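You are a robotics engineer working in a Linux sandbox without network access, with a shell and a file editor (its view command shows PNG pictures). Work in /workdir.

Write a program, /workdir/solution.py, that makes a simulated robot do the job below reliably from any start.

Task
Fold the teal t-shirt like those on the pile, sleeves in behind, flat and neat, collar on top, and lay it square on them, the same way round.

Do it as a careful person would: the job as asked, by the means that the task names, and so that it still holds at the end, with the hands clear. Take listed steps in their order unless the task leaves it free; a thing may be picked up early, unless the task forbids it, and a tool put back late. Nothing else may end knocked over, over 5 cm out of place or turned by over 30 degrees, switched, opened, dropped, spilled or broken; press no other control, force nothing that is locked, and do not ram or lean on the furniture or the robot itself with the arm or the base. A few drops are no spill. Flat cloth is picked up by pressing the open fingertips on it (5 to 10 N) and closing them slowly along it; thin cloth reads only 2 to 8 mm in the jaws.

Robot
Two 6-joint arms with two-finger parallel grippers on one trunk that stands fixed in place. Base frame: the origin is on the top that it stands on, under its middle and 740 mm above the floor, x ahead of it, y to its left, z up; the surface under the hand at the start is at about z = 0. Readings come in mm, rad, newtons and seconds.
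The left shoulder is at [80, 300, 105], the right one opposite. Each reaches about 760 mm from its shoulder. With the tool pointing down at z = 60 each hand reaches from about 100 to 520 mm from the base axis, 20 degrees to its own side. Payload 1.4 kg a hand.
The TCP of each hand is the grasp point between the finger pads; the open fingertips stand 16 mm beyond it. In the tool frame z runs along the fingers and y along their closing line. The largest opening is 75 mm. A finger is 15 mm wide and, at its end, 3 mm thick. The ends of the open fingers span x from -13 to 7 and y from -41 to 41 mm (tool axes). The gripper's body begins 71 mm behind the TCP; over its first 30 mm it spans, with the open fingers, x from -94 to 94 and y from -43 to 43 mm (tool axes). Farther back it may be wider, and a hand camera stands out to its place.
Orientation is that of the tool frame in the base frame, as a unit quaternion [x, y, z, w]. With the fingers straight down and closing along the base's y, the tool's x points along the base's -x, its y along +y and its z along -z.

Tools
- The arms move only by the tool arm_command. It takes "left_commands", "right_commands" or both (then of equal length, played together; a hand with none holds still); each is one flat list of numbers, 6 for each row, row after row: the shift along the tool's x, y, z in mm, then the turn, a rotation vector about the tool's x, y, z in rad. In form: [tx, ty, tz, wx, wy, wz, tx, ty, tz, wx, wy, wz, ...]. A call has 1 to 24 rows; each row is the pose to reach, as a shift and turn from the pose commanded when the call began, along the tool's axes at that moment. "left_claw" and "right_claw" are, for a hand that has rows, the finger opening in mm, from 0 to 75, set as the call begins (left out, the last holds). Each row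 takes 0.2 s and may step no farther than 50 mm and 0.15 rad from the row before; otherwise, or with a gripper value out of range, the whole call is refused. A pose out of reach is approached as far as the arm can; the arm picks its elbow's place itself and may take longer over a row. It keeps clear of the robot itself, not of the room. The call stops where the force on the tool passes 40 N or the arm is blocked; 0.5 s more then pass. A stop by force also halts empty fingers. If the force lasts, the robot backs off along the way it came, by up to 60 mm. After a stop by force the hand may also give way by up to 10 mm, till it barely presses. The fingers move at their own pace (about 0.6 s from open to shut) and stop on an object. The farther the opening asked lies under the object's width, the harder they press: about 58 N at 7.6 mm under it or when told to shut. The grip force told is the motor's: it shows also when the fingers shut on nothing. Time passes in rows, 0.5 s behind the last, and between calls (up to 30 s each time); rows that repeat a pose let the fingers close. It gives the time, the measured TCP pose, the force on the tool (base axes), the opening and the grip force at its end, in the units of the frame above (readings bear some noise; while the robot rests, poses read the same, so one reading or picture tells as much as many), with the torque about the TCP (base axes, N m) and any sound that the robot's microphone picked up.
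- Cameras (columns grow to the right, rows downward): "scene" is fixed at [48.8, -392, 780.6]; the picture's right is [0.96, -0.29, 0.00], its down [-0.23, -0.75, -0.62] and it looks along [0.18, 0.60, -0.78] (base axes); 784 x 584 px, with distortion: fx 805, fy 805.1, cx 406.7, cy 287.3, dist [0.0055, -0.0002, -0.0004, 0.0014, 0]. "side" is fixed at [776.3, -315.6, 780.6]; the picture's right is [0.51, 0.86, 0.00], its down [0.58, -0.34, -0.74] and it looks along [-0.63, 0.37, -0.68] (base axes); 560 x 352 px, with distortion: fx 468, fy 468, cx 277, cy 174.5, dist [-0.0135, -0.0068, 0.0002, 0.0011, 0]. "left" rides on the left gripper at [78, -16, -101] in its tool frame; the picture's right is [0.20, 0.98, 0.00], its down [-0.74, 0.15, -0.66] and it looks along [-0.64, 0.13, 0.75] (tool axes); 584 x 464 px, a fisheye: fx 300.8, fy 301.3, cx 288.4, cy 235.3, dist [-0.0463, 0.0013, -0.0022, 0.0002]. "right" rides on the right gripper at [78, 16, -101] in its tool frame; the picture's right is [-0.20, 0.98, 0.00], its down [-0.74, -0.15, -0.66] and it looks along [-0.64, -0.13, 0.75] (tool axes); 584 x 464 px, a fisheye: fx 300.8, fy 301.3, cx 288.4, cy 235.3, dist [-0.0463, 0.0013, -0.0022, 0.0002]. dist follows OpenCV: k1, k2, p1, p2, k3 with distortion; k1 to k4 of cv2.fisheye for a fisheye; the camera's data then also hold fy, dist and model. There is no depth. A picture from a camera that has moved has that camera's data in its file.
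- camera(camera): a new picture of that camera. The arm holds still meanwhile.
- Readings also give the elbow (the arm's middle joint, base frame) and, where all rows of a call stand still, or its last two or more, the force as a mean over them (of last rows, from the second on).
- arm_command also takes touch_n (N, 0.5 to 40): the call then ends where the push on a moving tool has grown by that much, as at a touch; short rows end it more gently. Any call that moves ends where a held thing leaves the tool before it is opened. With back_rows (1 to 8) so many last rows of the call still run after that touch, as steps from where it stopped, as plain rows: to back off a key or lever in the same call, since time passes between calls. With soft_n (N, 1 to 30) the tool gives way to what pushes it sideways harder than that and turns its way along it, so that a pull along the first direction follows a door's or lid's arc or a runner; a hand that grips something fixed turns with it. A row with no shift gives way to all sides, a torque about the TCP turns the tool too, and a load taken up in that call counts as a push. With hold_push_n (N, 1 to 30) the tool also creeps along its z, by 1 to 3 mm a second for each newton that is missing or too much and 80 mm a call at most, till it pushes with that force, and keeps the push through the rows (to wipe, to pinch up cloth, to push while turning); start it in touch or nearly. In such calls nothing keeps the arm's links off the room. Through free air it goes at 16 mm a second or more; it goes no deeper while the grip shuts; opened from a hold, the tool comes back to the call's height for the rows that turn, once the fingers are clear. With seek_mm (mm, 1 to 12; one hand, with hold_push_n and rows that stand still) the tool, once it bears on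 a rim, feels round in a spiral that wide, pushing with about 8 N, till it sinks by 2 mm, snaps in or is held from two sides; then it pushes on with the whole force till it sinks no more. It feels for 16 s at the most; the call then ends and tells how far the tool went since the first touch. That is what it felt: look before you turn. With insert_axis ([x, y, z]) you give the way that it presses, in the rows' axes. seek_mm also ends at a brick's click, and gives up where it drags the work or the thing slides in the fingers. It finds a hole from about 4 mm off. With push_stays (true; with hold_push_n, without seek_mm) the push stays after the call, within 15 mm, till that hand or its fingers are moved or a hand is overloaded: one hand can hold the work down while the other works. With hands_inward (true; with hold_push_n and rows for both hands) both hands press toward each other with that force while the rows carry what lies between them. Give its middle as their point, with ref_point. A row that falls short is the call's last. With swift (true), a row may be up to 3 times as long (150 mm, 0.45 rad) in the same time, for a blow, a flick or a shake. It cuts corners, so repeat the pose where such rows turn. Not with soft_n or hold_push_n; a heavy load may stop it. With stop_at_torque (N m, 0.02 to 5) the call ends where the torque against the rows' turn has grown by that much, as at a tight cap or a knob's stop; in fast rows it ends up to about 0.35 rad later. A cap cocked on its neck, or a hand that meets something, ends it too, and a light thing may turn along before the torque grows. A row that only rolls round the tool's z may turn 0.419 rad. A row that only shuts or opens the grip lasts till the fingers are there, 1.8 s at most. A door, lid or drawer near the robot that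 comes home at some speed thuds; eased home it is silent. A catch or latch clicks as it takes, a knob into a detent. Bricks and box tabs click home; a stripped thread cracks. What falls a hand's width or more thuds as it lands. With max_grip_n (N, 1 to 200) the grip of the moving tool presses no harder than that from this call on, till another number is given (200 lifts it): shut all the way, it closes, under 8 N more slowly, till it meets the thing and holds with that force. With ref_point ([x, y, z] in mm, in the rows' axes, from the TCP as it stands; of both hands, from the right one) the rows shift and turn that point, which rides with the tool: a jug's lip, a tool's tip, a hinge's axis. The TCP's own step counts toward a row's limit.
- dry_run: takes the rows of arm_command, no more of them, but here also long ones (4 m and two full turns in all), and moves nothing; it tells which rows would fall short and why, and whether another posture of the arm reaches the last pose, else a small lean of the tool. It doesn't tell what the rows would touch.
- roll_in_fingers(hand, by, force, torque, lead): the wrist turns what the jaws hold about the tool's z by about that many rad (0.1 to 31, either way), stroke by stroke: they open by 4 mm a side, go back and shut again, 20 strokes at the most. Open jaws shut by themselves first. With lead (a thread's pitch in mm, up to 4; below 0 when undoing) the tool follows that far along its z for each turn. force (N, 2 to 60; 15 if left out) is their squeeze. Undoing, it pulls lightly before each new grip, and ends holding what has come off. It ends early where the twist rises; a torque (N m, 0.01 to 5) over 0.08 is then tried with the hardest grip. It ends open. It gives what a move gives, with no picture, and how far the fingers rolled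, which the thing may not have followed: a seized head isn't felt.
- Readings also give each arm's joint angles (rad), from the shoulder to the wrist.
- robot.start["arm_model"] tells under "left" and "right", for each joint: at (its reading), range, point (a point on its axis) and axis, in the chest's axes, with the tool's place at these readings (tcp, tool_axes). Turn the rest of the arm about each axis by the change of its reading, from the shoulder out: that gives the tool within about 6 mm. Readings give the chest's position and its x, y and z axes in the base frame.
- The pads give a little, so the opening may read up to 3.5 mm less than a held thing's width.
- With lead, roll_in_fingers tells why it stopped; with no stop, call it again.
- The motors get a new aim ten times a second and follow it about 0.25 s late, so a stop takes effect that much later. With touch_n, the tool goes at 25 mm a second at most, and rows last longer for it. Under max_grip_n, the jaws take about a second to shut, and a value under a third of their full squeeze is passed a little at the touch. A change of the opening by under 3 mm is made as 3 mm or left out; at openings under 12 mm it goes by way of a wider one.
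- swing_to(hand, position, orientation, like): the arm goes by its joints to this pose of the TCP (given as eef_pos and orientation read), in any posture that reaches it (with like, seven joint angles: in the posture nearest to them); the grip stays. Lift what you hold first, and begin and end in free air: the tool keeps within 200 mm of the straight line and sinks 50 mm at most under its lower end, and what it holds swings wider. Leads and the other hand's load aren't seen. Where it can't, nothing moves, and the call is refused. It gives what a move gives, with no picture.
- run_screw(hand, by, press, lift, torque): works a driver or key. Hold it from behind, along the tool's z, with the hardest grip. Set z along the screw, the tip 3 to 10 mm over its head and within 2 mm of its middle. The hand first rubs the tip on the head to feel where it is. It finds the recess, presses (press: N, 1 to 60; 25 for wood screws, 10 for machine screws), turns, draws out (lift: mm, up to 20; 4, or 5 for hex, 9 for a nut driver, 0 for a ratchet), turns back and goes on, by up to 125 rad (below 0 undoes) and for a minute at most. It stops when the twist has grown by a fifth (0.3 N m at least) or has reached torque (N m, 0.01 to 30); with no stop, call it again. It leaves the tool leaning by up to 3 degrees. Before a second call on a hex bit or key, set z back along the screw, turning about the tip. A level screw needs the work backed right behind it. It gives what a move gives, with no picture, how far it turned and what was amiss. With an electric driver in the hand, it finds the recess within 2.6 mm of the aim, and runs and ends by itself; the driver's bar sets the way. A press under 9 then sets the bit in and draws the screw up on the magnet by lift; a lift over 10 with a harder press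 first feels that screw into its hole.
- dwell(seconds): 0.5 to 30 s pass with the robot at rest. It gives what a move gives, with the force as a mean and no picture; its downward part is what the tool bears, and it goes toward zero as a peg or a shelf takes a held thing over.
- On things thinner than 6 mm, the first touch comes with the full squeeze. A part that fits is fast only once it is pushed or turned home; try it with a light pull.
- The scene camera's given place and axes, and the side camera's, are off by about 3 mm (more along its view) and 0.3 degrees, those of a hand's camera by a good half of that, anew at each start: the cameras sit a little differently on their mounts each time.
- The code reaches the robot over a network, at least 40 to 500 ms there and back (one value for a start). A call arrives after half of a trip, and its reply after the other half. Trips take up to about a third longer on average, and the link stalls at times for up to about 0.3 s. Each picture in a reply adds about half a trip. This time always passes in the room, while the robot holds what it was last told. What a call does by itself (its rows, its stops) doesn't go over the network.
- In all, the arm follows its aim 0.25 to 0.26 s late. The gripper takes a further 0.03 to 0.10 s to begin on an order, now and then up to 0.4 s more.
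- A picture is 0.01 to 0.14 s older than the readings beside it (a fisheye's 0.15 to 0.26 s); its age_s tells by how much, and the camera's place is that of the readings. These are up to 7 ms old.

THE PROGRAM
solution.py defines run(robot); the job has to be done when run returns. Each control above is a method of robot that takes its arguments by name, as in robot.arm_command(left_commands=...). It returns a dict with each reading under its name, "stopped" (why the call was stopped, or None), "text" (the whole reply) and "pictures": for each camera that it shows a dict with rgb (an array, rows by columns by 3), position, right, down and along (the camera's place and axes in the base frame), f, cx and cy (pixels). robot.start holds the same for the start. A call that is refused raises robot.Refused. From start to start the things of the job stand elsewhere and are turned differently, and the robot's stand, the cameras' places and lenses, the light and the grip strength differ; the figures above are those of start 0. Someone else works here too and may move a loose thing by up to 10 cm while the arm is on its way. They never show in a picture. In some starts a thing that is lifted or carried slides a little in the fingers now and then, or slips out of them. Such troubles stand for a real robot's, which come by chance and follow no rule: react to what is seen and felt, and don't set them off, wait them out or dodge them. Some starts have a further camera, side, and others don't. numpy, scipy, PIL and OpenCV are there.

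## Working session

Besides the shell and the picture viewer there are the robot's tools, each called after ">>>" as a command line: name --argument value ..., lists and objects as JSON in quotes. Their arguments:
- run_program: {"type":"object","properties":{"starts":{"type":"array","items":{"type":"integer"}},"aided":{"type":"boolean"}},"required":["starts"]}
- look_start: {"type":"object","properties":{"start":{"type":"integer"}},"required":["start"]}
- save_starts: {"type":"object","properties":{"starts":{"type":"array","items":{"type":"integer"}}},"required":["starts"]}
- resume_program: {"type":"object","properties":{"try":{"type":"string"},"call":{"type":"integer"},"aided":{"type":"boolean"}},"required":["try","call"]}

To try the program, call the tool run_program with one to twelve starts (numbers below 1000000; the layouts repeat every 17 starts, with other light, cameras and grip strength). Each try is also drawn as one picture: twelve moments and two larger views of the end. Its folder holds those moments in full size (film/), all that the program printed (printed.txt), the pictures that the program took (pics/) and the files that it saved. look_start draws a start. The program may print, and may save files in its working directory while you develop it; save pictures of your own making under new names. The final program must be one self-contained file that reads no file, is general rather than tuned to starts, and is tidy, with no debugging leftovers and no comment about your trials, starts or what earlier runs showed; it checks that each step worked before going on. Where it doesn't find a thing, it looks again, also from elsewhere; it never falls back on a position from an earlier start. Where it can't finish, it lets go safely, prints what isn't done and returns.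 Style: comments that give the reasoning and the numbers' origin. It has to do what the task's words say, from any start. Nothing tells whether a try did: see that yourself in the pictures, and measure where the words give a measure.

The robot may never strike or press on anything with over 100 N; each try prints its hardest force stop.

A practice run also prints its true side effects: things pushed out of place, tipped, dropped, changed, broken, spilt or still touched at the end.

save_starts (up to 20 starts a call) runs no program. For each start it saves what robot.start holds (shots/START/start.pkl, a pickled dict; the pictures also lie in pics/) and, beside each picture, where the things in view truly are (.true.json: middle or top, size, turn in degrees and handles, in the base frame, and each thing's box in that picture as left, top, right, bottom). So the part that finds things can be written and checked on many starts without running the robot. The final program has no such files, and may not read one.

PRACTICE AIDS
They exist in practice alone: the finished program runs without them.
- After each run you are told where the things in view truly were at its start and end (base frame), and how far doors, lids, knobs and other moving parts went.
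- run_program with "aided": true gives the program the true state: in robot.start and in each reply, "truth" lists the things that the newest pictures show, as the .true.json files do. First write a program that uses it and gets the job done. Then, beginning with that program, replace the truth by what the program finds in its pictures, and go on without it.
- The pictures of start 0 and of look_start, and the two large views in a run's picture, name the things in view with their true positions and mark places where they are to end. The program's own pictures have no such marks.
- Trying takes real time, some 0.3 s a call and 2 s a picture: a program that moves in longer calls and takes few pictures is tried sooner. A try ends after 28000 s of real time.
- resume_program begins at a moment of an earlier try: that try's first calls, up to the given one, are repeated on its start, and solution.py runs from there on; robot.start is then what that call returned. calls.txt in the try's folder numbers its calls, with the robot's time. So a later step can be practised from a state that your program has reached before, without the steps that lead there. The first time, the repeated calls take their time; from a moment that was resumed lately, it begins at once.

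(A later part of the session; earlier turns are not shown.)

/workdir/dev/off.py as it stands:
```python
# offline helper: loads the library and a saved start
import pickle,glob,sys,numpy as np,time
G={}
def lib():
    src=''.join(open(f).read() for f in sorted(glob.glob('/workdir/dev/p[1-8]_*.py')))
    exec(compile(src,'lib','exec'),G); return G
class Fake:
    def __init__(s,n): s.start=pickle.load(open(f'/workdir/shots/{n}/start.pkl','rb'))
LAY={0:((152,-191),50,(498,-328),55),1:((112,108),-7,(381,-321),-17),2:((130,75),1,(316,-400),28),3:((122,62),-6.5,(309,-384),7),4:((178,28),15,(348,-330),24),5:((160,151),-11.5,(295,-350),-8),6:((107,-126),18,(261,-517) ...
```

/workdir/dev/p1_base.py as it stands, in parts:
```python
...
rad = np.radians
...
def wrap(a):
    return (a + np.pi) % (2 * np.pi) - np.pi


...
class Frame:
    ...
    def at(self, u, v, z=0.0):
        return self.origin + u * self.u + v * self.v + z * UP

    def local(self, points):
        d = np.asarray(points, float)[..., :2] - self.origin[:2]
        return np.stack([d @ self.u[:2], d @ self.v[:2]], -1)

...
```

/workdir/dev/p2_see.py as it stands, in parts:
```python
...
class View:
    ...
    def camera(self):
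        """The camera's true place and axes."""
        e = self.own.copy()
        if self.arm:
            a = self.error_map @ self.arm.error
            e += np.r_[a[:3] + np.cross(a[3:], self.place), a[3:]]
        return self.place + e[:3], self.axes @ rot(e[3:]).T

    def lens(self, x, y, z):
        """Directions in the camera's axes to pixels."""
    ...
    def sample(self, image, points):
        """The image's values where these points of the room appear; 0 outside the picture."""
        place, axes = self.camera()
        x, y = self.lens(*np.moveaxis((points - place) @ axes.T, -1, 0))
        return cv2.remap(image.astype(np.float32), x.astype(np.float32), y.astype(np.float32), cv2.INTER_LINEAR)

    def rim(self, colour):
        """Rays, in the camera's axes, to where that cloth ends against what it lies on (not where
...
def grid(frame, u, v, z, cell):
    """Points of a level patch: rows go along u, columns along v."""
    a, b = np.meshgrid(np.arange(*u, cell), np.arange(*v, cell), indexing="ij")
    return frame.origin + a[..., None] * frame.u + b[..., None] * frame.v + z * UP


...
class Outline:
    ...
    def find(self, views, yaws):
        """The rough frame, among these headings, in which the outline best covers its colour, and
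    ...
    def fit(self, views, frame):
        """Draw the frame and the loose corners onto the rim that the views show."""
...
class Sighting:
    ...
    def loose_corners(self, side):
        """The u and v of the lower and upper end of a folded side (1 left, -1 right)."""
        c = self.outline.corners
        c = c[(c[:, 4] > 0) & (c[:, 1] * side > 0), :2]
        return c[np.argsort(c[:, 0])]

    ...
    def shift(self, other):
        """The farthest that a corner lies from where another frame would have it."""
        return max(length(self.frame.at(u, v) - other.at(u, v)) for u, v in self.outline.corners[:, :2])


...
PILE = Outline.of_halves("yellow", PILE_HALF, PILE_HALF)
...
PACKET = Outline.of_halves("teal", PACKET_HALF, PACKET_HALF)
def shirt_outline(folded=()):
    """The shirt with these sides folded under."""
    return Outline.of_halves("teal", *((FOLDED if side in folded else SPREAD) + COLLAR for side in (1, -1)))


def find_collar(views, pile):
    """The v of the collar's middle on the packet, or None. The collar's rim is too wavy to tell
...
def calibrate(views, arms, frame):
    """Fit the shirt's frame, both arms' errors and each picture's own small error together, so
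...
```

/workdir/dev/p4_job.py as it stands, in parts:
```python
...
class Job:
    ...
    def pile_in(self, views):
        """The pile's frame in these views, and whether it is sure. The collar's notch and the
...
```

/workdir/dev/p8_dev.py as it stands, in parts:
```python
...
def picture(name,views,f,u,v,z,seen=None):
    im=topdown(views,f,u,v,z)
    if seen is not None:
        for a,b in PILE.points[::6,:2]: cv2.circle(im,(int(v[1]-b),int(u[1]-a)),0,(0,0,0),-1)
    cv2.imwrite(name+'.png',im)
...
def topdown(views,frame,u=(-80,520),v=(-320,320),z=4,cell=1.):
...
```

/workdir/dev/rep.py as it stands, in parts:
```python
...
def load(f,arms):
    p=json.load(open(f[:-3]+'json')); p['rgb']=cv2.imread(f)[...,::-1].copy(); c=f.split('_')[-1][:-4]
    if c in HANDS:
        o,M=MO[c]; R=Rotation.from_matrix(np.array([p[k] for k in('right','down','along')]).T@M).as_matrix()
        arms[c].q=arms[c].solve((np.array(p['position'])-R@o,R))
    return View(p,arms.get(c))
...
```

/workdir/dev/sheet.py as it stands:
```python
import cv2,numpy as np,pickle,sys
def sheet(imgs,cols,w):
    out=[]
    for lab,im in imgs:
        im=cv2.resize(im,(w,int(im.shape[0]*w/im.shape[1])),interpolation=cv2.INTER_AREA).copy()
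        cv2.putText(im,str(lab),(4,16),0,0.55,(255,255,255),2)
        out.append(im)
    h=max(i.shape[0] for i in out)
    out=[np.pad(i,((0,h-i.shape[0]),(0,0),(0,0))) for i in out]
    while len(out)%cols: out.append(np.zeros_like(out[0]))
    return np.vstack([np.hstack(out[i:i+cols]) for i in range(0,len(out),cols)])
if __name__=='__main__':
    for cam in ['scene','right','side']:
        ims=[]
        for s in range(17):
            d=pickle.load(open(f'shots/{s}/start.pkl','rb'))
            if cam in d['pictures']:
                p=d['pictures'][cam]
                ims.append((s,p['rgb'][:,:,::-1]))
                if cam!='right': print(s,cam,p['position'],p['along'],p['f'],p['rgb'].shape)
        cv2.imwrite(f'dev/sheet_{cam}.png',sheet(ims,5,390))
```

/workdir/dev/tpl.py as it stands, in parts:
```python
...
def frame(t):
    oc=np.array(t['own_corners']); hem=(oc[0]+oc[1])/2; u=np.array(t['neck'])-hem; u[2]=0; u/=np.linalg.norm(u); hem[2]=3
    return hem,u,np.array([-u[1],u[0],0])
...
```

View /workdir/dev/v1.png

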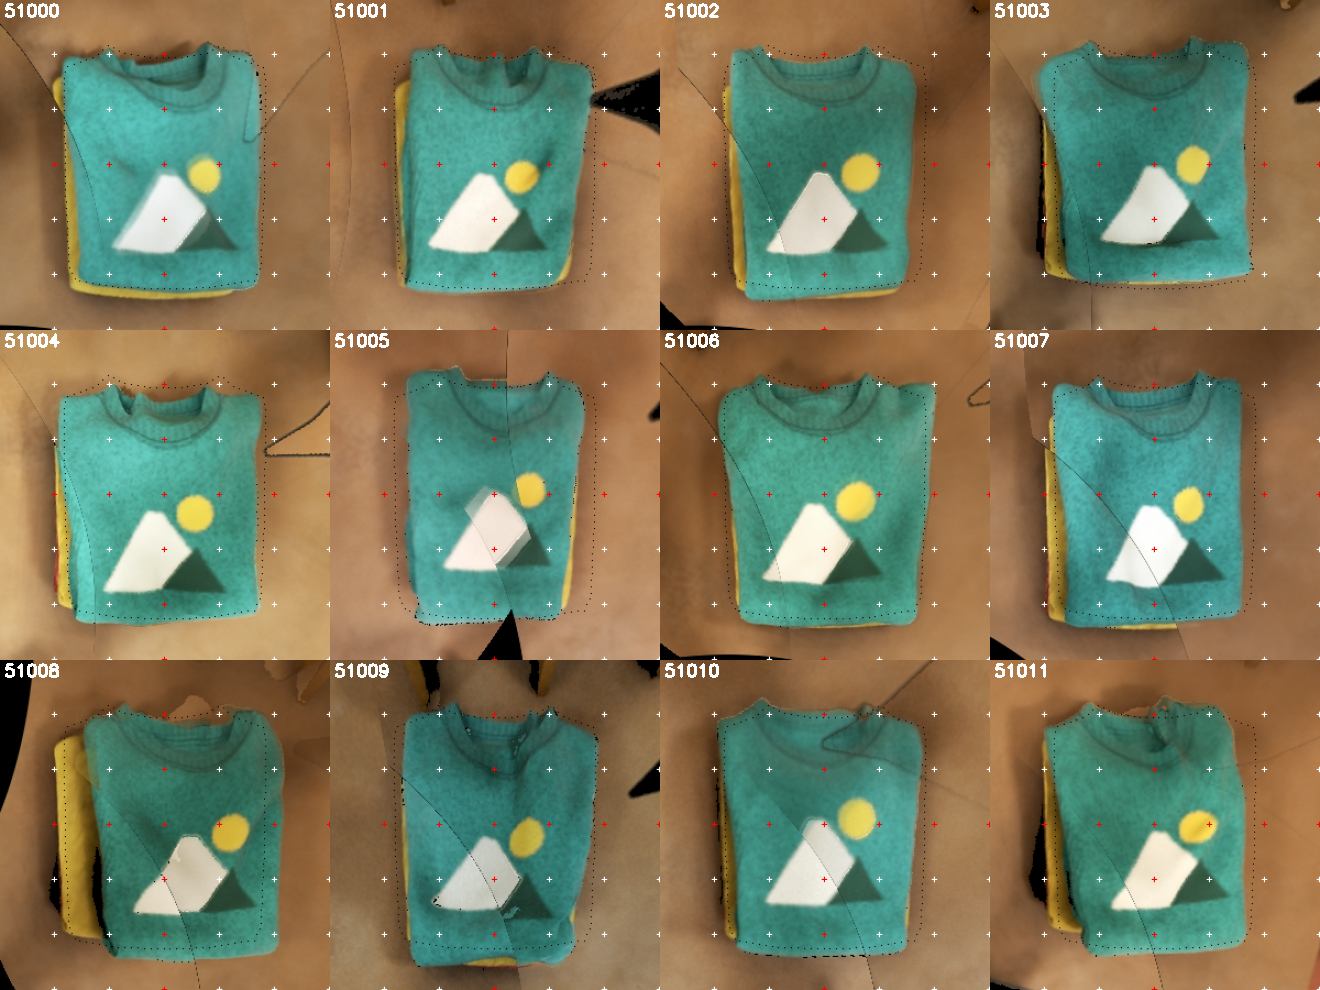

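```bash
cd /workdir/dev; cat rep.py; cat t39.py; ls ../runs/063_start51008/ ../runs/063_start51008/pics | head -80; cat ../runs/063_start51008/calls.txt | tail -32 | cut -c1-200
```

```text
# replays a run's calibration from its pictures; draws the end from above and stores the state for resumed runs
from off import *
import json,os,re
globals().update(lib())
from sheet import sheet
S0=Fake(0).start
def mount(h):
    p=S0['pictures'][h]; a=Arm(h,S0); t,R=a.reading
    return R.T@(np.array(p['position'])-t), np.array([p[k] for k in('right','down','along')])@R
MO={h:mount(h) for h in HANDS}
def load(f,arms):
    p=json.load(open(f[:-3]+'json')); p['rgb']=cv2.imread(f)[...,::-1].copy(); c=f.split('_')[-1][:-4]
    if c in HANDS:
        o,M=MO[c]; R=Rotation.from_matrix(np.array([p[k] for k in('right','down','along')]).T@M).as_matrix()
        arms[c].q=arms[c].solve((np.array(p['position'])-R@o,R))
    return View(p,arms.get(c))
def replay(d):
    n=int(d.split('start')[-1]); job=Job(Fake(n%17)); A=job.arms
    F=sorted(glob.glob(d+'/pics/*.png')); first=[f for f in F if '/000_' in f]; first+=F[len(first):len(first)+6]
    V=[load(f,A) for f in first]
    fr,c=shirt_outline().find(V,rad(np.arange(0,360,5))); calibrate(V,A,fr)
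    sc=[i for i,f in enumerate(F) if f.endswith('scene.png')]
    G['note']=lambda *a:None
    k=sc[-2]-1   # the hover view before the carry; the two before it show the pile
    pile,sure=job.pile_in([load(f,A) for f in F[k-2:k]])
    pickle.dump(dict(err={h:a.error for h,a in A.items()},pile=(pile.origin,pile.yaw),run=d),open(f'/workdir/dev/state/{n}.pkl','wb'))
    E=[load(f,A) for f in F[-2:]]
    im=topdown(E,pile,(-150,150),(-150,150),60)
    for a,b in PILE.points[::6,:2]: cv2.circle(im,(int(150-b),int(150-a)),0,(0,0,0),-1)
    return n,im
if __name__=='__main__':
    D=[d for r in sys.argv[1:] for d in sorted(glob.glob(f'/workdir/runs/{r}_start*')) if not os.environ.get('S') or d.split('start')[-1] in os.environ['S'].split(',')]
    cv2.imwrite('v.png',sheet([replay(d) for d in D],int(os.environ.get('COLS',4)),int(os.environ.get('W',330))))
# oblique crops of the packet from the last two hand views
import pickle,glob,sys,cv2,numpy as np,os
from sheet import sheet
items=[]
for d in sorted(glob.glob('/workdir/runs/%s_start*'%sys.argv[1])):
    n=d.split('start')[-1]
    if os.environ.get('S') and n not in os.environ['S'].split(','): continue
    for f in sorted(glob.glob(d+'/pics/*right.png'))[-2:]:
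        im=cv2.imread(f); b,g,r=cv2.split(im.astype(float)); m=((g-r)/(r+g+b+30)>0.08)&(r+g+b>120)
        m=cv2.morphologyEx(m.astype('u1'),cv2.MORPH_OPEN,np.ones((5,5)))
        if not m.any(): continue
        ys,xs=np.nonzero(m); cx,cy=(xs.min()+xs.max())//2,(ys.min()+ys.max())//2; h=max(np.ptp(xs),np.ptp(ys))//2+20
        im=cv2.copyMakeBorder(im,300,300,300,300,0)[cy+300-h:cy+300+h,cx+300-h:cx+300+h]
        items.append((n,cv2.resize(im,(400,400),interpolation=cv2.INTER_CUBIC)))
cv2.imwrite('v.png',sheet(items,int(sys.argv[2]),int(sys.argv[3])))
../runs/063_start51008/:
calls.txt
film
film.png
pics
printed.txt
solution.py

../runs/063_start51008/pics:
000_left.json
000_left.png
000_right.json
000_right.png
000_scene.json
000_scene.png
000_side.json
000_side.png
002_left.json
002_left.png
003_right.json
003_right.png
005_left.json
005_left.png
006_right.json
006_right.png
009_left.json
009_left.png
010_right.json
010_right.png
012_right.json
012_right.png
015_right.json
015_right.png
019_left.json
019_left.png
020_right.json
020_right.png
021_scene.json
021_scene.png
032_left.json
032_left.png
034_right.json
034_right.png
038_left.json
038_left.png
039_right.json
039_right.png
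040_scene.json
040_scene.png
051_left.json
051_left.png
053_right.json
053_right.png
056_right.json
056_right.png
058_right.json
058_right.png
062_right.json
062_right.png
063_scene.json
063_scene.png
071_right.json
071_right.png
072_scene.json
072_scene.png
079_right.json
079_right.png
082_right.json
082_right.png
089_right.json
089_right.png
091_right.json
091_right.png
44 71.9 s arm_command
45 71.9 s camera
46 73.9 s arm_command
47 73.9 s camera
48 77.0 s arm_command
49 77.1 s dry_run
50 77.2 s camera
51 77.3 s camera
52 79.2 s arm_command
53 81.4 s arm_command
54 84.8 s arm_command
55 90.2 s arm_command
56 91.0 s arm_command
57 91.0 s camera
58 91.2 s camera
59 93.2 s arm_command
60 96.4 s arm_command
61 97.4 s arm_command
62 98.6 s arm_command
63 100.4 s arm_command
64 100.5 s camera
65 102.4 s arm_command
66 102.5 s camera
67 104.4 s arm_command
68 104.5 s dry_run
69 107.5 s arm_command
70 109.3 s arm_command
71 110.6 s arm_command
72 110.6 s camera
73 112.7 s arm_command
74 112.7 s camera
75 114.4 s arm_command
```

View /workdir/runs/063_start51008/film.png

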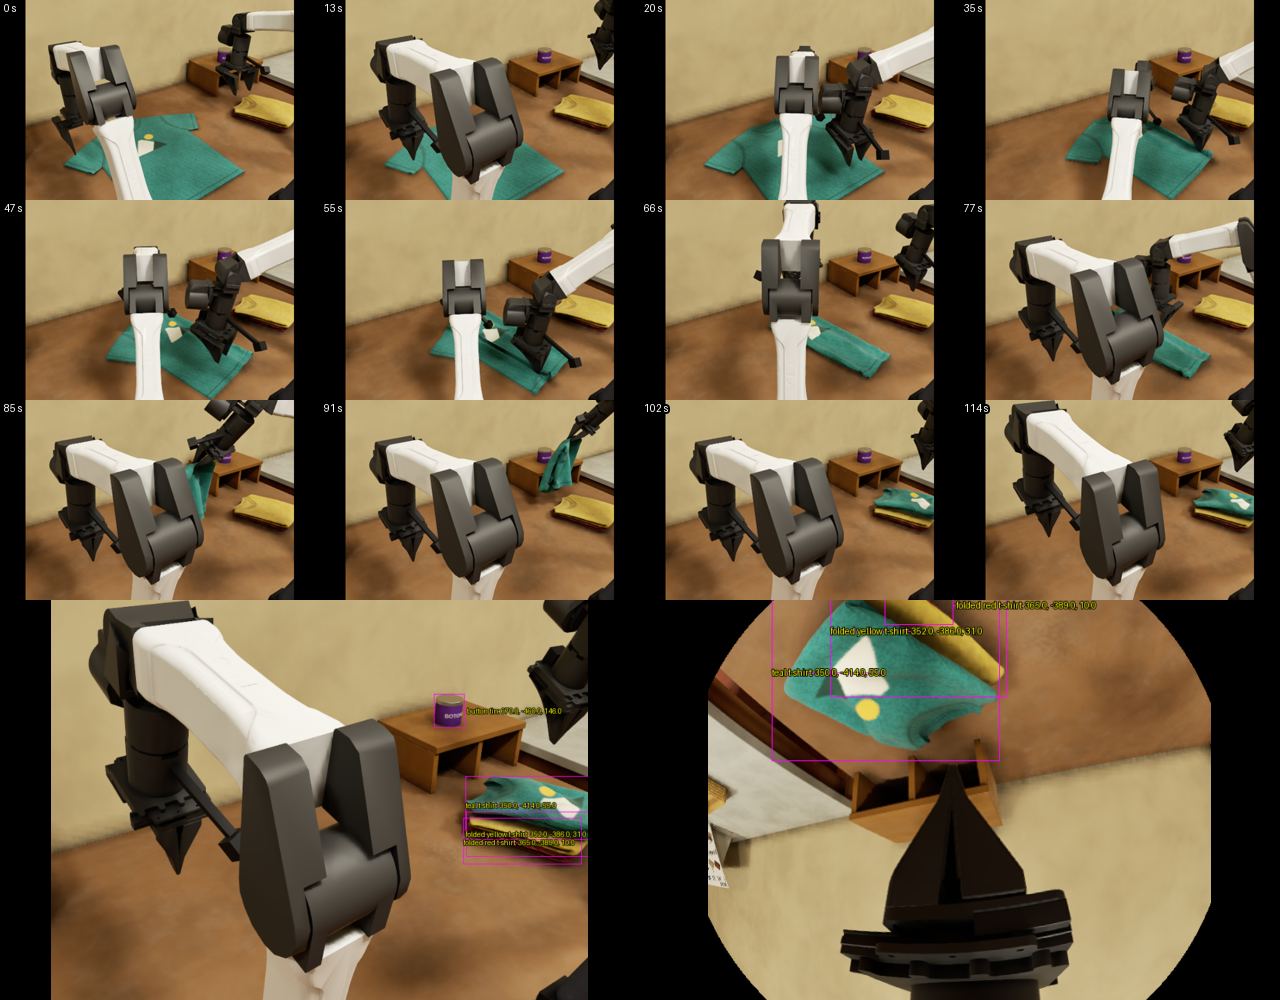

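```bash
cd /workdir/dev; cat > t57.py <<'E'
# replay of follow_pile from a run's pictures
from rep import *
def setup(d):
    n=int(d.split('start')[-1]); job=Job(Fake(n%17)); A=job.arms
    F=sorted(glob.glob(d+'/pics/*.png')); first=[f for f in F if '/000_' in f]; first+=F[len(first):len(first)+6]
    V=[load(f,A) for f in first]
    G['note']=lambda *a:None
    fr,c=shirt_outline().find(V,rad(np.arange(0,360,5))); calibrate(V,A,fr)
    mounts={f.split('_')[-1][:-4]:v.own for f,v in zip(first,V) if '/000_s' in f}
    sc=[i for i,f in enumerate(F) if f.endswith('scene.png')]
    k=sc[-2]-1
    PV=[load(f,A) for f in F[k-2:k]]
    pile,sure=job.pile_in(PV)
    OV=[load(f,A) for f in F[sc[-1]-1:sc[-1]+1]]; OV[1].own+=mounts['scene']
    HV=[load(f,A) for f in F[sc[-2]-1:sc[-2]+1]]; HV[1].own+=mounts['scene']
    return n,job,pile,OV,HV,F[sc[-1]-1:sc[-1]+1],F[sc[-1]+1:],PV
if __name__=='__main__':
  for d in sorted(glob.glob(f'/workdir/runs/{sys.argv[1]}_start*')):
    if os.environ.get('S') and d.split('start')[-1] not in os.environ['S'].split(','): continue
    n,job,pile,OV,HV,fs,_,_=setup(d)
    out=[]
    for vs in (OV,OV[:1],OV[1:],HV[1:]):
        s=PILE.fit(vs,pile); out.append('%s %5.1f m%.2f n%4d sh%3.0f'%(pile.local(s.frame.origin).round(),np.degrees(wrap(s.frame.yaw-pile.yaw)),s.match,len(s.misses),s.shift(pile)))
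    print(n,' | '.join(out))
    if os.environ.get('S'):
        ims=[]
        for v in OV:
            im=v.picture['rgb'][...,::-1].copy(); pl,ax=v.camera()
            P=np.array([pile.at(u,w,27) for u,w in PILE.points[::4,:2]]); x,y=v.lens(*((P-pl)@ax.T).T)
            for a,b in zip(x,y): cv2.circle(im,(int(a),int(b)),1,(255,0,0),-1)
            r=v.rim('yellow'); x,y=v.lens(*r.T)
            for a,b in zip(x,y): im[int(round(b)),int(round(a))]=(0,0,255)
            ims.append(cv2.resize(im,None,fx=584/im.shape[0],fy=584/im.shape[0]))
        cv2.imwrite('v.png',np.hstack(ims))
E
python3 t57.py 063; S=51008 python3 t57.py 063
```

```text
51000 [-1. -0.]   0.2 m1.00 n 777 sh  2 | [-1.  1.]  -0.2 m1.00 n 418 sh  2 | [-1. -4.]  -0.8 m1.00 n 359 sh  6 | [-1. -1.]   0.7 m0.83 n 248 sh  4
51001 [ 1. -1.]   1.0 m0.93 n 302 sh  4 | [ 1. -1.]   1.0 m0.95 n 297 sh  4 | [ -2. -10.]  -3.6 m0.05 n   5 sh 18 | [0. 0.]   0.0 m0.00 n   0 sh  0
51002 [ 2. -0.]   0.0 m0.93 n 661 sh  2 | [ 2. -0.]   0.0 m1.00 n 598 sh  2 | [ -5. -21.]   4.7 m0.61 n  63 sh 31 | [ -6. -20.]   4.4 m0.58 n  75 sh 31
51003 [2. 3.]   0.3 m0.71 n 727 sh  4 | [1. 3.]   0.3 m1.00 n 435 sh  4 | [  1. -15.]  -0.4 m1.00 n 292 sh 16 | [  2. -14.]  -0.9 m1.00 n 369 sh 16
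51004 [ -0. -13.]  -0.2 m0.68 n 731 sh 13 | [1. 4.]   0.2 m1.00 n 307 sh  5 | [ -1. -15.]   0.6 m0.93 n 424 sh 16 | [ -3. -15.]   0.4 m0.96 n 302 sh 17
51005 [-3.  0.]  -0.2 m0.98 n 523 sh  3 | [-1. -6.]   0.5 m1.00 n 221 sh  7 | [-3.  2.]   0.7 m1.00 n 302 sh  5 | [-3.  2.]   0.6 m1.00 n 374 sh  5
51006 [-1. -3.]   0.4 m0.94 n 739 sh  4 | [-2. -0.]   0.2 m1.00 n 304 sh  2 | [ 1. -8.]  -0.1 m1.00 n 435 sh  8 | [ 1. -8.]  -0.3 m0.97 n 235 sh  9
51007 [0. 0.]   0.1 m0.98 n 757 sh  0 | [3. 2.]  -0.8 m1.00 n 387 sh  5 | [-2. -5.]  -1.9 m1.00 n 370 sh  9 | [-3. -0.]   0.1 m0.99 n 198 sh  3
51008 [  3. -29.]   2.5 m0.68 n 729 sh 34 | [ 1. -0.]   0.6 m1.00 n 302 sh  2 | [  2. -30.]   1.9 m0.98 n 427 sh 34 | [  0. -30.]   0.9 m0.96 n 426 sh 32
51009 [-1.  0.]  -0.1 m1.00 n 766 sh  1 | [-2.  1.]   0.2 m1.00 n 454 sh  2 | [1. 0.]   0.4 m1.00 n 312 sh  1 | [0. 0.]   0.4 m1.00 n 312 sh  1
51010 [ 4. -6.]   0.5 m0.85 n 777 sh  8 | [ 1. -5.]   0.1 m1.00 n 463 sh  6 | [  6. -18.]  -1.3 m0.90 n 314 sh 21 | [  6. -17.]  -0.7 m0.65 n 371 sh 20
51011 [2. 2.]  -0.2 m0.71 n 855 sh  3 | [2. 2.]  -0.2 m1.00 n 565 sh  3 | [ 26. -12.]   0.6 m0.92 n 290 sh 29 | [  2. -12.]  -0.2 m0.92 n 219 sh 13
51008 [  3. -29.]   2.5 m0.68 n 729 sh 34 | [ 1. -0.]   0.6 m1.00 n 302 sh  2 | [  2. -30.]   1.9 m0.98 n 427 sh 34 | [  0. -30.]   0.9 m0.96 n 426 sh 32
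```

View /workdir/dev/v.png

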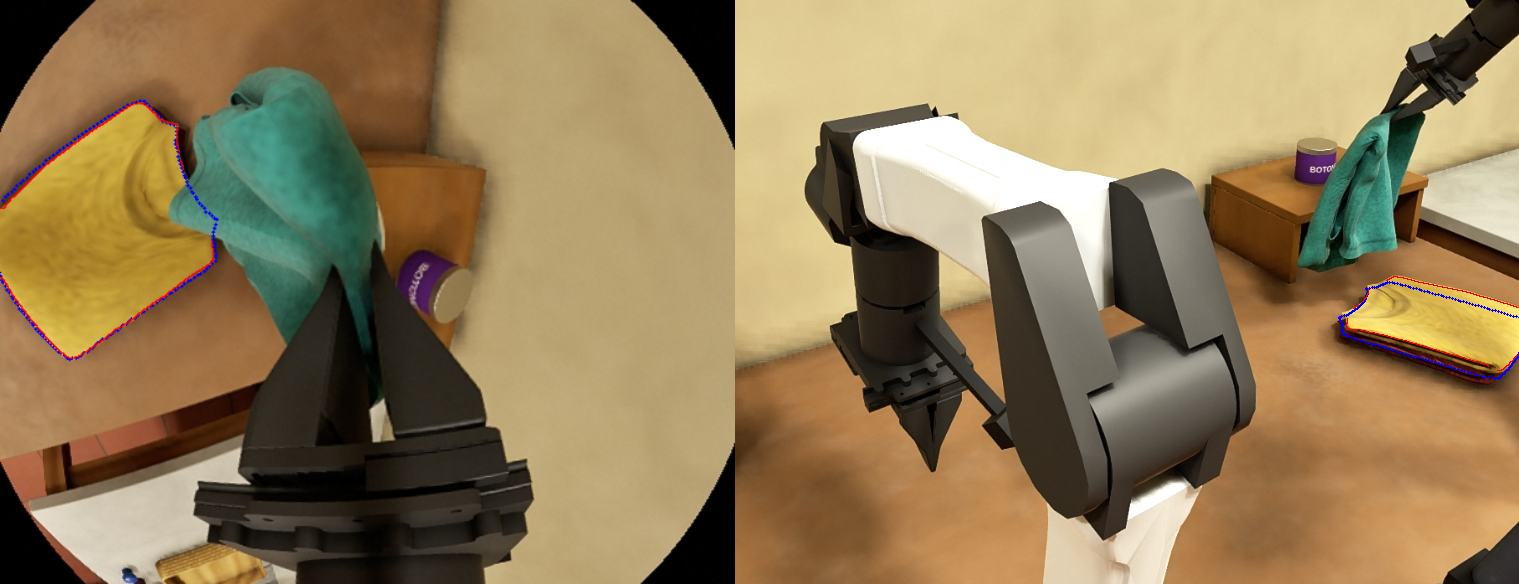

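```bash
cd /workdir/dev; cat > t58.py <<'E'
from t57 import *
from multiprocessing import Pool
def one(d):
    try:
        n,job,pile,OV,HV,fs,_,_=setup(d)
        r=[]
        for vs in (OV,OV[:1],OV[1:]):
            s=PILE.fit(vs,pile); r+=[s.match,len(s.misses),s.shift(pile)]
        return [int(d.split('/')[-1][:3]),n,n%17]+r
    except Exception as e: return None
D=[d for r in sys.argv[1:] for d in sorted(glob.glob(f'/workdir/runs/{r}_start*'))]
with Pool(4) as p: R=np.array([r for r in p.map(one,D) if r])
print(len(D),len(R))
for nm,k in (('both',3),('hand',6),('scene',9)):
    print(nm,'match',np.percentile(R[:,k],[0,5,50]).round(2),'n',np.percentile(R[:,k+1],[0,5,50]),'shift',np.percentile(R[:,k+2],[50,90,98,100]).round())
for r in R[(R[:,8]>10)|(R[:,6]<0.85)|(R[:,5]>18)]: print(*['%g'%round(x,2) for x in r])
E
nproc; timeout 560 python3 t58.py 044 056 057 058 059 060 061 062 063
```

```text
2
108 108
both match [0.63 0.69 0.97] n [257.  352.4 722. ] shift [ 4.  8. 16. 34.]
hand match [0.81 1.   1.  ] n [ 91.  280.1 414.5] shift [ 5.  7.  8. 12.]
scene match [0. 0. 1.] n [  0.   0. 305.] shift [ 8. 23. 39. 73.]
44 20401 1 0.9 615 3.42 0.81 297 5.76 1 318 7.22
57 22811 14 1 686 12.9 1 448 12.17 1 238 9.11
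63 51008 8 0.68 729 34.35 1 302 2.44 0.98 427 33.65
```

```bash
cd /workdir/dev; cat > t59.py <<'E'
# every look at the packet of a final-build run, from above, with the measures
from t57 import *
items=[]
for d in [d for r in sys.argv[1:] for d in sorted(glob.glob(f'/workdir/runs/{r}_start*'))]:
    if os.environ.get('S') and d.split('start')[-1] not in os.environ['S'].split(','): continue
    n,job,pile,OV,HV,fs,rest,PV=setup(d)
    for i in range(0,len(rest),2):
        E=[load(f,job.arms) for f in rest[i:i+2]]
        s=PACKET.fit(E,pile); c=find_collar(E,pile)
        print(n,i//2,'match %.2f'%s.match,'collar',c,[[round(x) for x in pile.local(s.frame.at(*q))] for side in (1,-1) for q in s.loose_corners(side)])
        im=topdown(E,pile,(-150,150),(-150,150),60)
        for a,b in PILE.points[::6,:2]: cv2.circle(im,(int(150-b),int(150-a)),0,(0,0,0),-1)
        items.append(('%d/%d'%(n,i//2),im))
cv2.imwrite('v.png',sheet(items,int(os.environ.get('COLS',4)),int(os.environ.get('W',330))))
E
S=51005,51001,51007,51011 python3 t59.py 063; cp v.png v2.png
```

```text
51001 0 match 0.84 collar 14.0 [[-118, 81], [92, 87], [-112, -62], [87, -84]]
51001 1 match 0.85 collar 4.0 [[-116, 83], [83, 82], [-113, -62], [83, -93]]
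51005 0 match 0.89 collar -8.0 [[-116, 73], [105, 84], [-114, -61], [91, -84]]
51005 1 match 0.89 collar -16.0 [[-117, 73], [102, 71], [-114, -63], [86, -91]]
51005 2 match 0.90 collar -7.0 [[-118, 77], [106, 80], [-113, -60], [87, -84]]
51007 0 match 0.83 collar -13.0 [[-119, 73], [94, 87], [-111, -81], [90, -87]]
51007 1 match 0.81 collar -8.0 [[-121, 75], [91, 92], [-112, -81], [93, -81]]
51011 0 match 0.83 collar 15.0 [[-122, 65], [84, 96], [-112, -84], [88, -76]]
51011 1 match 0.81 collar 10.0 [[-121, 66], [84, 96], [-111, -85], [90, -75]]
```

View /workdir/dev/v2.png

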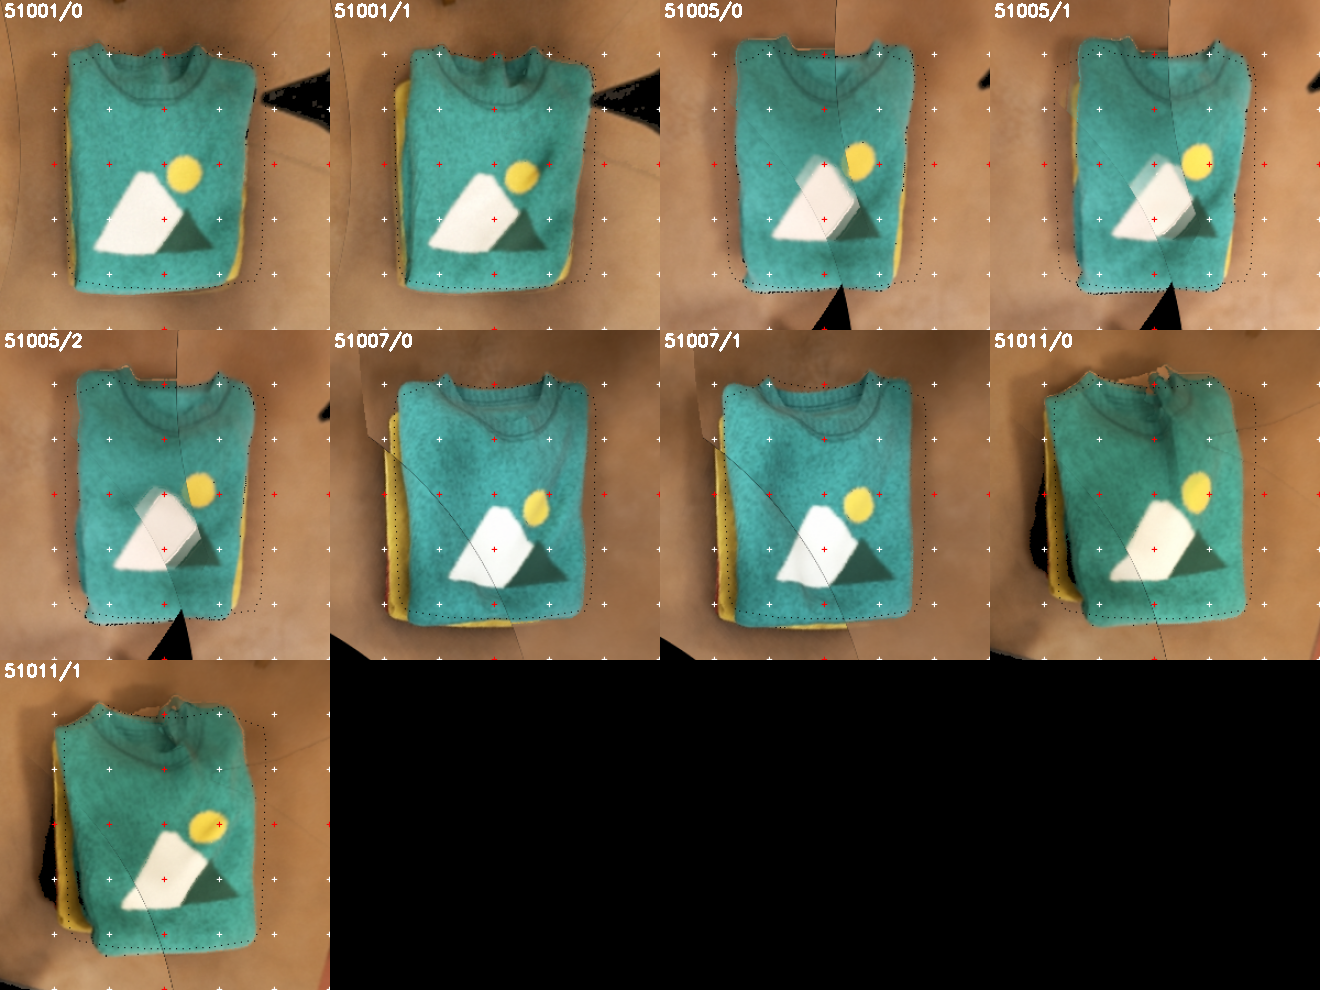

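```bash
cd /workdir/dev; ls ../runs/063_start51005/film; python3 - <<'E'
import cv2,glob,numpy as np
F=sorted(glob.glob('/workdir/runs/063_start51005/pics/*right.png'))
ims=[cv2.imread(f) for f in F[-6:-4]+F[-2:]]
cv2.imwrite('v.png',np.vstack([np.hstack(ims[:2]),np.hstack(ims[2:])]))
E
```

```text
00_0s.png
01_14s.png
02_28s.png
03_48s.png
04_55s.png
05_68s.png
06_82s.png
07_89s.png
08_102s.png
09_115s.png
10_132s.png
11_152s.png
```

View /workdir/dev/v.png

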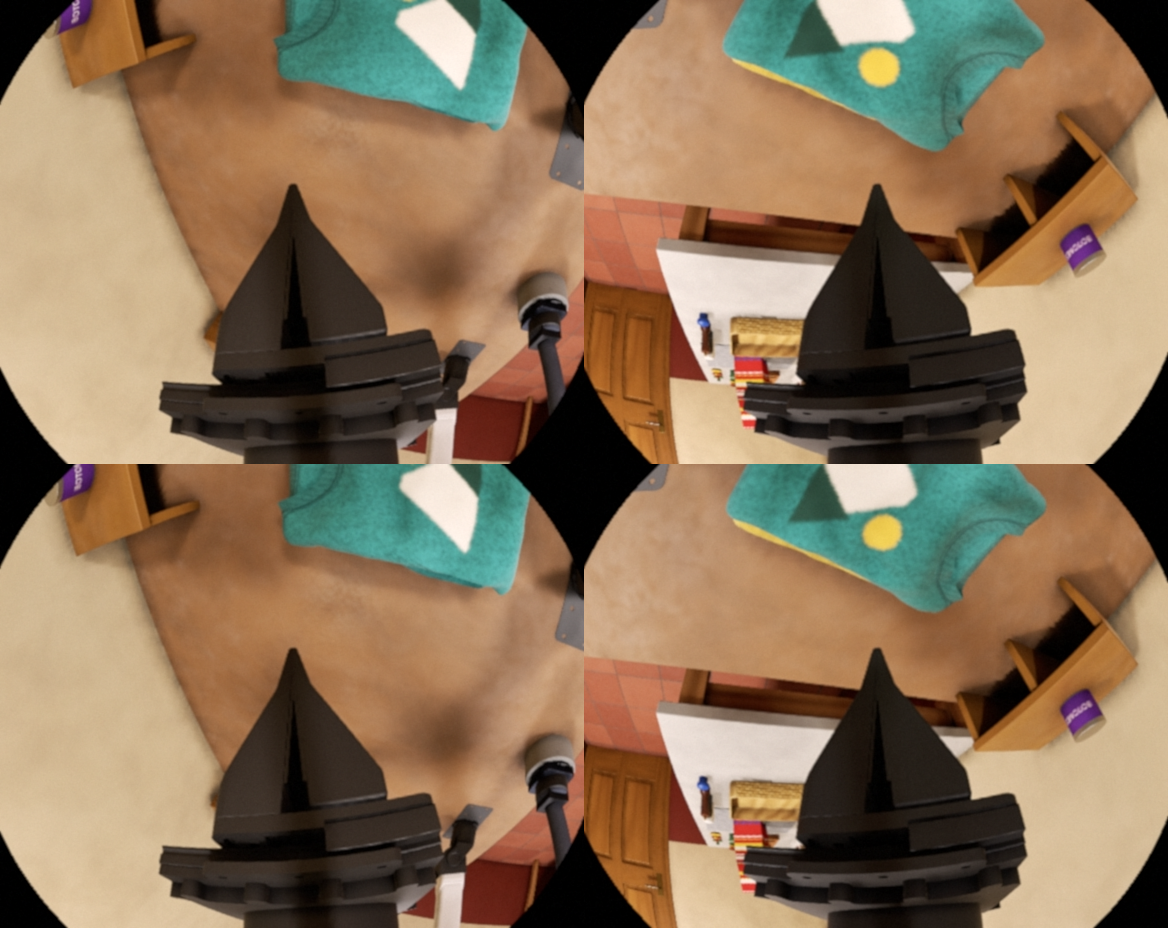

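```bash
cd /workdir/dev; grep -n "def topdown" -A22 off.py p8_dev.py | head -60; cat > t60.py <<'E'
# how well do the two views of pile and packet agree?
from t57 import *
from multiprocessing import Pool
def one(d):
  try:
    n,job,pile,OV,HV,fs,rest,PV=setup(d)
    E=[load(f,job.arms) for f in rest[-2:]]
    r=[]
    for v in PV:
        s=PILE.fit([v],pile); r+=[*pile.local(s.frame.origin),np.degrees(wrap(s.frame.yaw-pile.yaw))]
    pts=grid(pile,(-130,130),(-110,110),60,1.0)
    L=[v.sample(np.log(v.picture['rgb'][...,0]+20.0),pts) for v in E]; M=[cv2.erode((v.sample(np.ones(v.teal.shape),pts)>.99).astype('u1'),np.ones((3,3)))>0 for v in E]
    best=(1e9,)
    for du in range(-16,17):
        for dv in range(-20,21):
            a=L[0][40:170,40:180]; b=L[1][40+du:170+du,40+dv:180+dv]; m=M[0][40:170,40:180]&M[1][40+du:170+du,40+dv:180+dv]
            if m.sum()>1500:
                e=np.var((a-b)[m])/(np.var(a[m])+np.var(b[m]))
                if e<best[0]: best=(e,du,dv,m.sum())
    s=PACKET.fit(E,pile); c=[pile.local(s.frame.at(*q)) for side in (1,-1) for q in s.loose_corners(side)]
    eyes=[[*pile.local(v.camera()[0]).round(),round(v.camera()[0][2])] for v in E]
    return '%d L%2d pile offs %s  print shift %s  width %.0f/%.0f eyes %s'%(n,n%17,np.round(r).astype(int),np.round(best,2),c[1][1]-c[3][1],c[0][1]-c[2][1],np.array(eyes).astype(int).tolist())
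  except Exception as e: return d+repr(e)
D=[d for r in sys.argv[1:] for d in sorted(glob.glob(f'/workdir/runs/{r}_start*'))]
with Pool(2) as p:
    for l in p.map(one,D): print(l)
E
python3 t60.py 063 059
```

```text
p8_dev.py:21:def topdown(views,frame,u=(-80,520),v=(-320,320),z=4,cell=1.):
p8_dev.py-22-    P=grid(frame,u,v,z,cell); tot=0; w=1e-9
p8_dev.py-23-    for vw in views:
p8_dev.py-24-        d=P-vw.camera()[0]; s=(d[...,2]**2/(d**2).sum(-1))**4/(d**2).sum(-1)*1e5*vw.picture['f']**2/9e4
p8_dev.py-25-        ok=(vw.bright>150)&((abs(vw.green)>.04)|(vw.warm>.12)|((vw.bright>560)&bool(vw.arm)))
p8_dev.py-26-        k=(vw.sample(ok,P)*s)**2
p8_dev.py-27-        tot=tot+vw.sample(vw.picture['rgb'],P)*k[...,None]; w=w+k
p8_dev.py-28-    im=(tot/w[...,None]).astype('u1')[::-1,::-1,::-1].copy()
p8_dev.py-29-    for a in np.arange(np.ceil(u[0]/50)*50,u[1],50):
p8_dev.py-30-        for b in np.arange(np.ceil(v[0]/50)*50,v[1],50): cv2.drawMarker(im,(int((v[1]-b)/cell)-1,int((u[1]-a)/cell)-1),(255,255,255) if a and b else (0,0,255),0,5)
p8_dev.py-31-    return im
p8_dev.py-32-def log_packet(job,views,seen):
p8_dev.py-33-    i=job.looks=getattr(job,'looks',-1)+1; f=job.pile
p8_dev.py-34-    c=f.local([seen.frame.at(u,v) for u,v in seen.outline.corners[:,:2]]); low,high=c.min(0),c.max(0)
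p8_dev.py-35-    for nm in ('end','end%d'%i): picture(nm,views,f,(-150,150),(-150,150),60,seen)
p8_dev.py-36-    keep('end%d'%i,views); true_corners(job.bot,f)
p8_dev.py-37-    loose=c[PACKET.corners[:,4]>0]
p8_dev.py-38-    note('PACKET',i,'u %.0f %.0f'%(low[0],high[0]),'shoulder %.0f %.0f near %.0f %.0f'%tuple(loose[[0,3,1,2],1]),'match %.0f'%(seen.match*100),'out',int(np.sum(seen.misses>15)),job.bot.reply['clock'],'seam',find_collar(views,f))
51000 L 0 pile offs [-1  1  0  1 -1  1]  print shift [ 6.0000e-02 -6.0000e+00 -3.0000e+00  1.7505e+04]  width 182/160 eyes [[-176, 78, 302], [-20, 169, 309]]
51001 L 1 pile offs [-1  0  0  1  1  0]  print shift [ 3.00e-02  1.00e+00 -1.00e+00  1.82e+04]  width 175/144 eyes [[-148, 109, 352], [-82, 67, 349]]
51002 L 2 pile offs [-2 -1  0  1  0  0]  print shift [ 2.0000e-02 -2.0000e+00  0.0000e+00  1.5984e+04]  width 172/142 eyes [[-177, 50, 303], [-76, 91, 298]]
51003 L 3 pile offs [0 0 0 0 1 0]  print shift [ 6.000e-02 -1.000e+00  2.000e+00  1.768e+04]  width 188/161 eyes [[-74, 173, 281], [-77, 93, 302]]
51004 L 4 pile offs [ 0 -1  0  0  1  0]  print shift [ 5.0000e-02 -3.0000e+00  2.0000e+00  1.7768e+04]  width 186/165 eyes [[-82, 169, 312], [-34, 74, 286]]
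51005 L 5 pile offs [ 2 -1  0 -2  1  0]  print shift [1.000e-02 6.000e+00 9.000e+00 5.375e+03]  width 164/137 eyes [[-29, -12, 335], [-90, 20, 272]]
51006 L 6 pile offs [-1  2  0  1 -1  0]  print shift [ 8.0000e-02 -1.0000e+00 -2.0000e+00  1.6353e+04]  width 199/156 eyes [[-168, 8, 284], [-70, 74, 303]]
51007 L 7 pile offs [-1 -1  0  1  1  0]  print shift [6.0000e-02 1.0000e+00 1.0000e+00 1.3201e+04]  width 173/156 eyes [[-174, 161, 320], [-72, 109, 310]]
51008 L 8 pile offs [ 0 -1  0  0  1  0]  print shift [ 3.0000e-02  4.0000e+00 -5.0000e+00  1.2213e+04]  width 173/154 eyes [[-21, 162, 331], [-80, 32, 266]]
51009 L 9 pile offs [0 0 0 0 0 0]  print shift [ 1.5000e-01 -8.0000e+00  2.0000e+00  1.1471e+04]  width 185/146 eyes [[-208, 25, 251], [-67, 5, 256]]
51010 L10 pile offs [0 0 0 0 0 0]  print shift [4.000e-02 2.000e+00 5.000e+00 9.978e+03]  width 185/148 eyes [[-90, 131, 347], [-117, -8, 274]]
51011 L11 pile offs [ 0 -1  0  0  1  0]  print shift [ 4.0000e-02  1.0000e+00 -1.0000e+00  1.4861e+04]  width 171/151 eyes [[-11, 166, 313], [-85, 66, 294]]
34018 L 1 pile offs [0 0 0 0 0 0]  print shift [ 3.00e-02 -1.00e+00  0.00e+00  1.82e+04]  width 184/149 eyes [[-152, 109, 347], [-80, 66, 350]]
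34036 L 2 pile offs [-2 -1  0  1  1  0]  print shift [ 1.0000e-01 -3.0000e+00  0.0000e+00  1.3897e+04]  width 224/158 eyes [[-176, 49, 285], [-44, 81, 277]]
34054 L 3 pile offs [ 1  0  0 -1  0  0]  print shift [ 9.0000e-02 -1.0000e+00  0.0000e+00  1.7875e+04]  width 187/158 eyes [[-74, 174, 284], [-78, 93, 304]]
34072 L 4 pile offs [ 0 -1  0  0  1  0]  print shift [ 3.0000e-02 -1.0000e+00  1.0000e+00  1.7724e+04]  width 187/163 eyes [[-60, 184, 311], [-34, 74, 287]]
34090 L 5 pile offs [-1  1  0  1 -1  0]  print shift [ 1.000e-02 -1.000e+00  2.000e+00  7.655e+03]  width 183/153 eyes [[-47, -19, 335], [-64, 13, 256]]
34108 L 6 pile offs [-2 -4  0  1  1  0]  print shift [ 4.1000e-01  1.6000e+01 -3.0000e+00  1.5784e+04]  width 195/153 eyes [[-63, 152, 292], [-106, -8, 284]]
34126 L 7 pile offs [ 0 -1  0  0  2  0]  print shift [ 6.0000e-02 -4.0000e+00  1.0000e+00  1.3469e+04]  width 181/169 eyes [[-173, 167, 320], [-69, 115, 308]]
34144 L 8 pile offs [-2  0  0  2  0  0]  print shift [ 7.0000e-02 -1.0000e+00  0.0000e+00  1.3887e+04]  width 166/143 eyes [[-203, 8, 318], [-121, 90, 306]]
34162 L 9 pile offs [ 1  0  0 -2  1  1]  print shift [ 7.0000e-02  2.0000e+00 -1.0000e+00  1.2344e+04]  width 190/154 eyes [[-200, 27, 252], [-62, 7, 254]]
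34198 L11 pile offs [ 1 -1  0 -1  1  0]  print shift [2.0000e-02 2.0000e+00 0.0000e+00 1.4618e+04]  width 190/153 eyes [[-3, 163, 313], [-85, 66, 296]]
34252 L14 pile offs [ 2  1  1 -1 -1  0]  print shift [ 1.100e-01 -7.000e+00  2.000e+00  1.393e+04]  width 170/142 eyes [[-210, -14, 266], [-83, 49, 303]]
34270 L15 pile offs [ 2 -1  0 -2  1  0]  print shift [ 6.0000e-02 -3.0000e+00  5.0000e+00  1.0875e+04]  width 194/151 eyes [[-30, 163, 281], [-42, 23, 253]]
```

```bash
cd /workdir/dev; python3 - <<'E'
import glob,re,numpy as np
R=[]
for d in sorted(glob.glob('/workdir/runs/0[456]*_start*')):
    try: L=[l for l in open(d+'/log.txt') if l.strip().startswith('hover')]
    except: continue
    for k,l in enumerate(L):
        x=[float(v) for v in re.findall(r'-?\d+\.?\d*',l)]
        R.append([int(d.split('/')[-1][:3]),int(d.split('start')[-1]),k,len(L)]+x[:3])
R=np.array(R); print(len(R),'shift',np.percentile(R[:,4],[50,90,99,100]),'match',np.percentile(R[:,5],[0,1,10,50]))
for r in R[(R[:,4]>12)|(R[:,5]<62)]: print(r.astype(int),int(r[1])%17)
E
```

```text
455 shift [ 4.1    9.66  15.384 21.4  ] match [59.3   68.354 76.    86.   ]
[  40  899    1    3   12   88 1560] 15
[  40  915    2    3   12   71 1005] 14
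[ 41 947   2   3  14  82 840] 12
[  42 1037    2    3   12   88  872] 0
[  42 1088    2    3   14   84  795] 0
[  43 1122    2    3   16   69 1000] 0
[  43 1137    1    3   14   83 1630] 15
[   53 22113     2     3    15    78  1004] 13
[   54 22304     1     3    13    90  1459] 0
[   55 22455     1     4    21    85  1381] 15
[   57 22792     2     3    12    85   877] 12
[   58 23829     2     3    12    83   808] 12
[   60 23972     2     3    12    85   859] 2
[   60 23994     2     3    15    80   927] 7
[   60 23999     2     3    12    84  1043] 12
[   61 24140     2     3    13    87   843] 0
[   61 24147     2     3    16    59  1043] 7
[   61 24191     2     3    15    73   971] 0
[   62 24322     2     3    14    82  1077] 12
```

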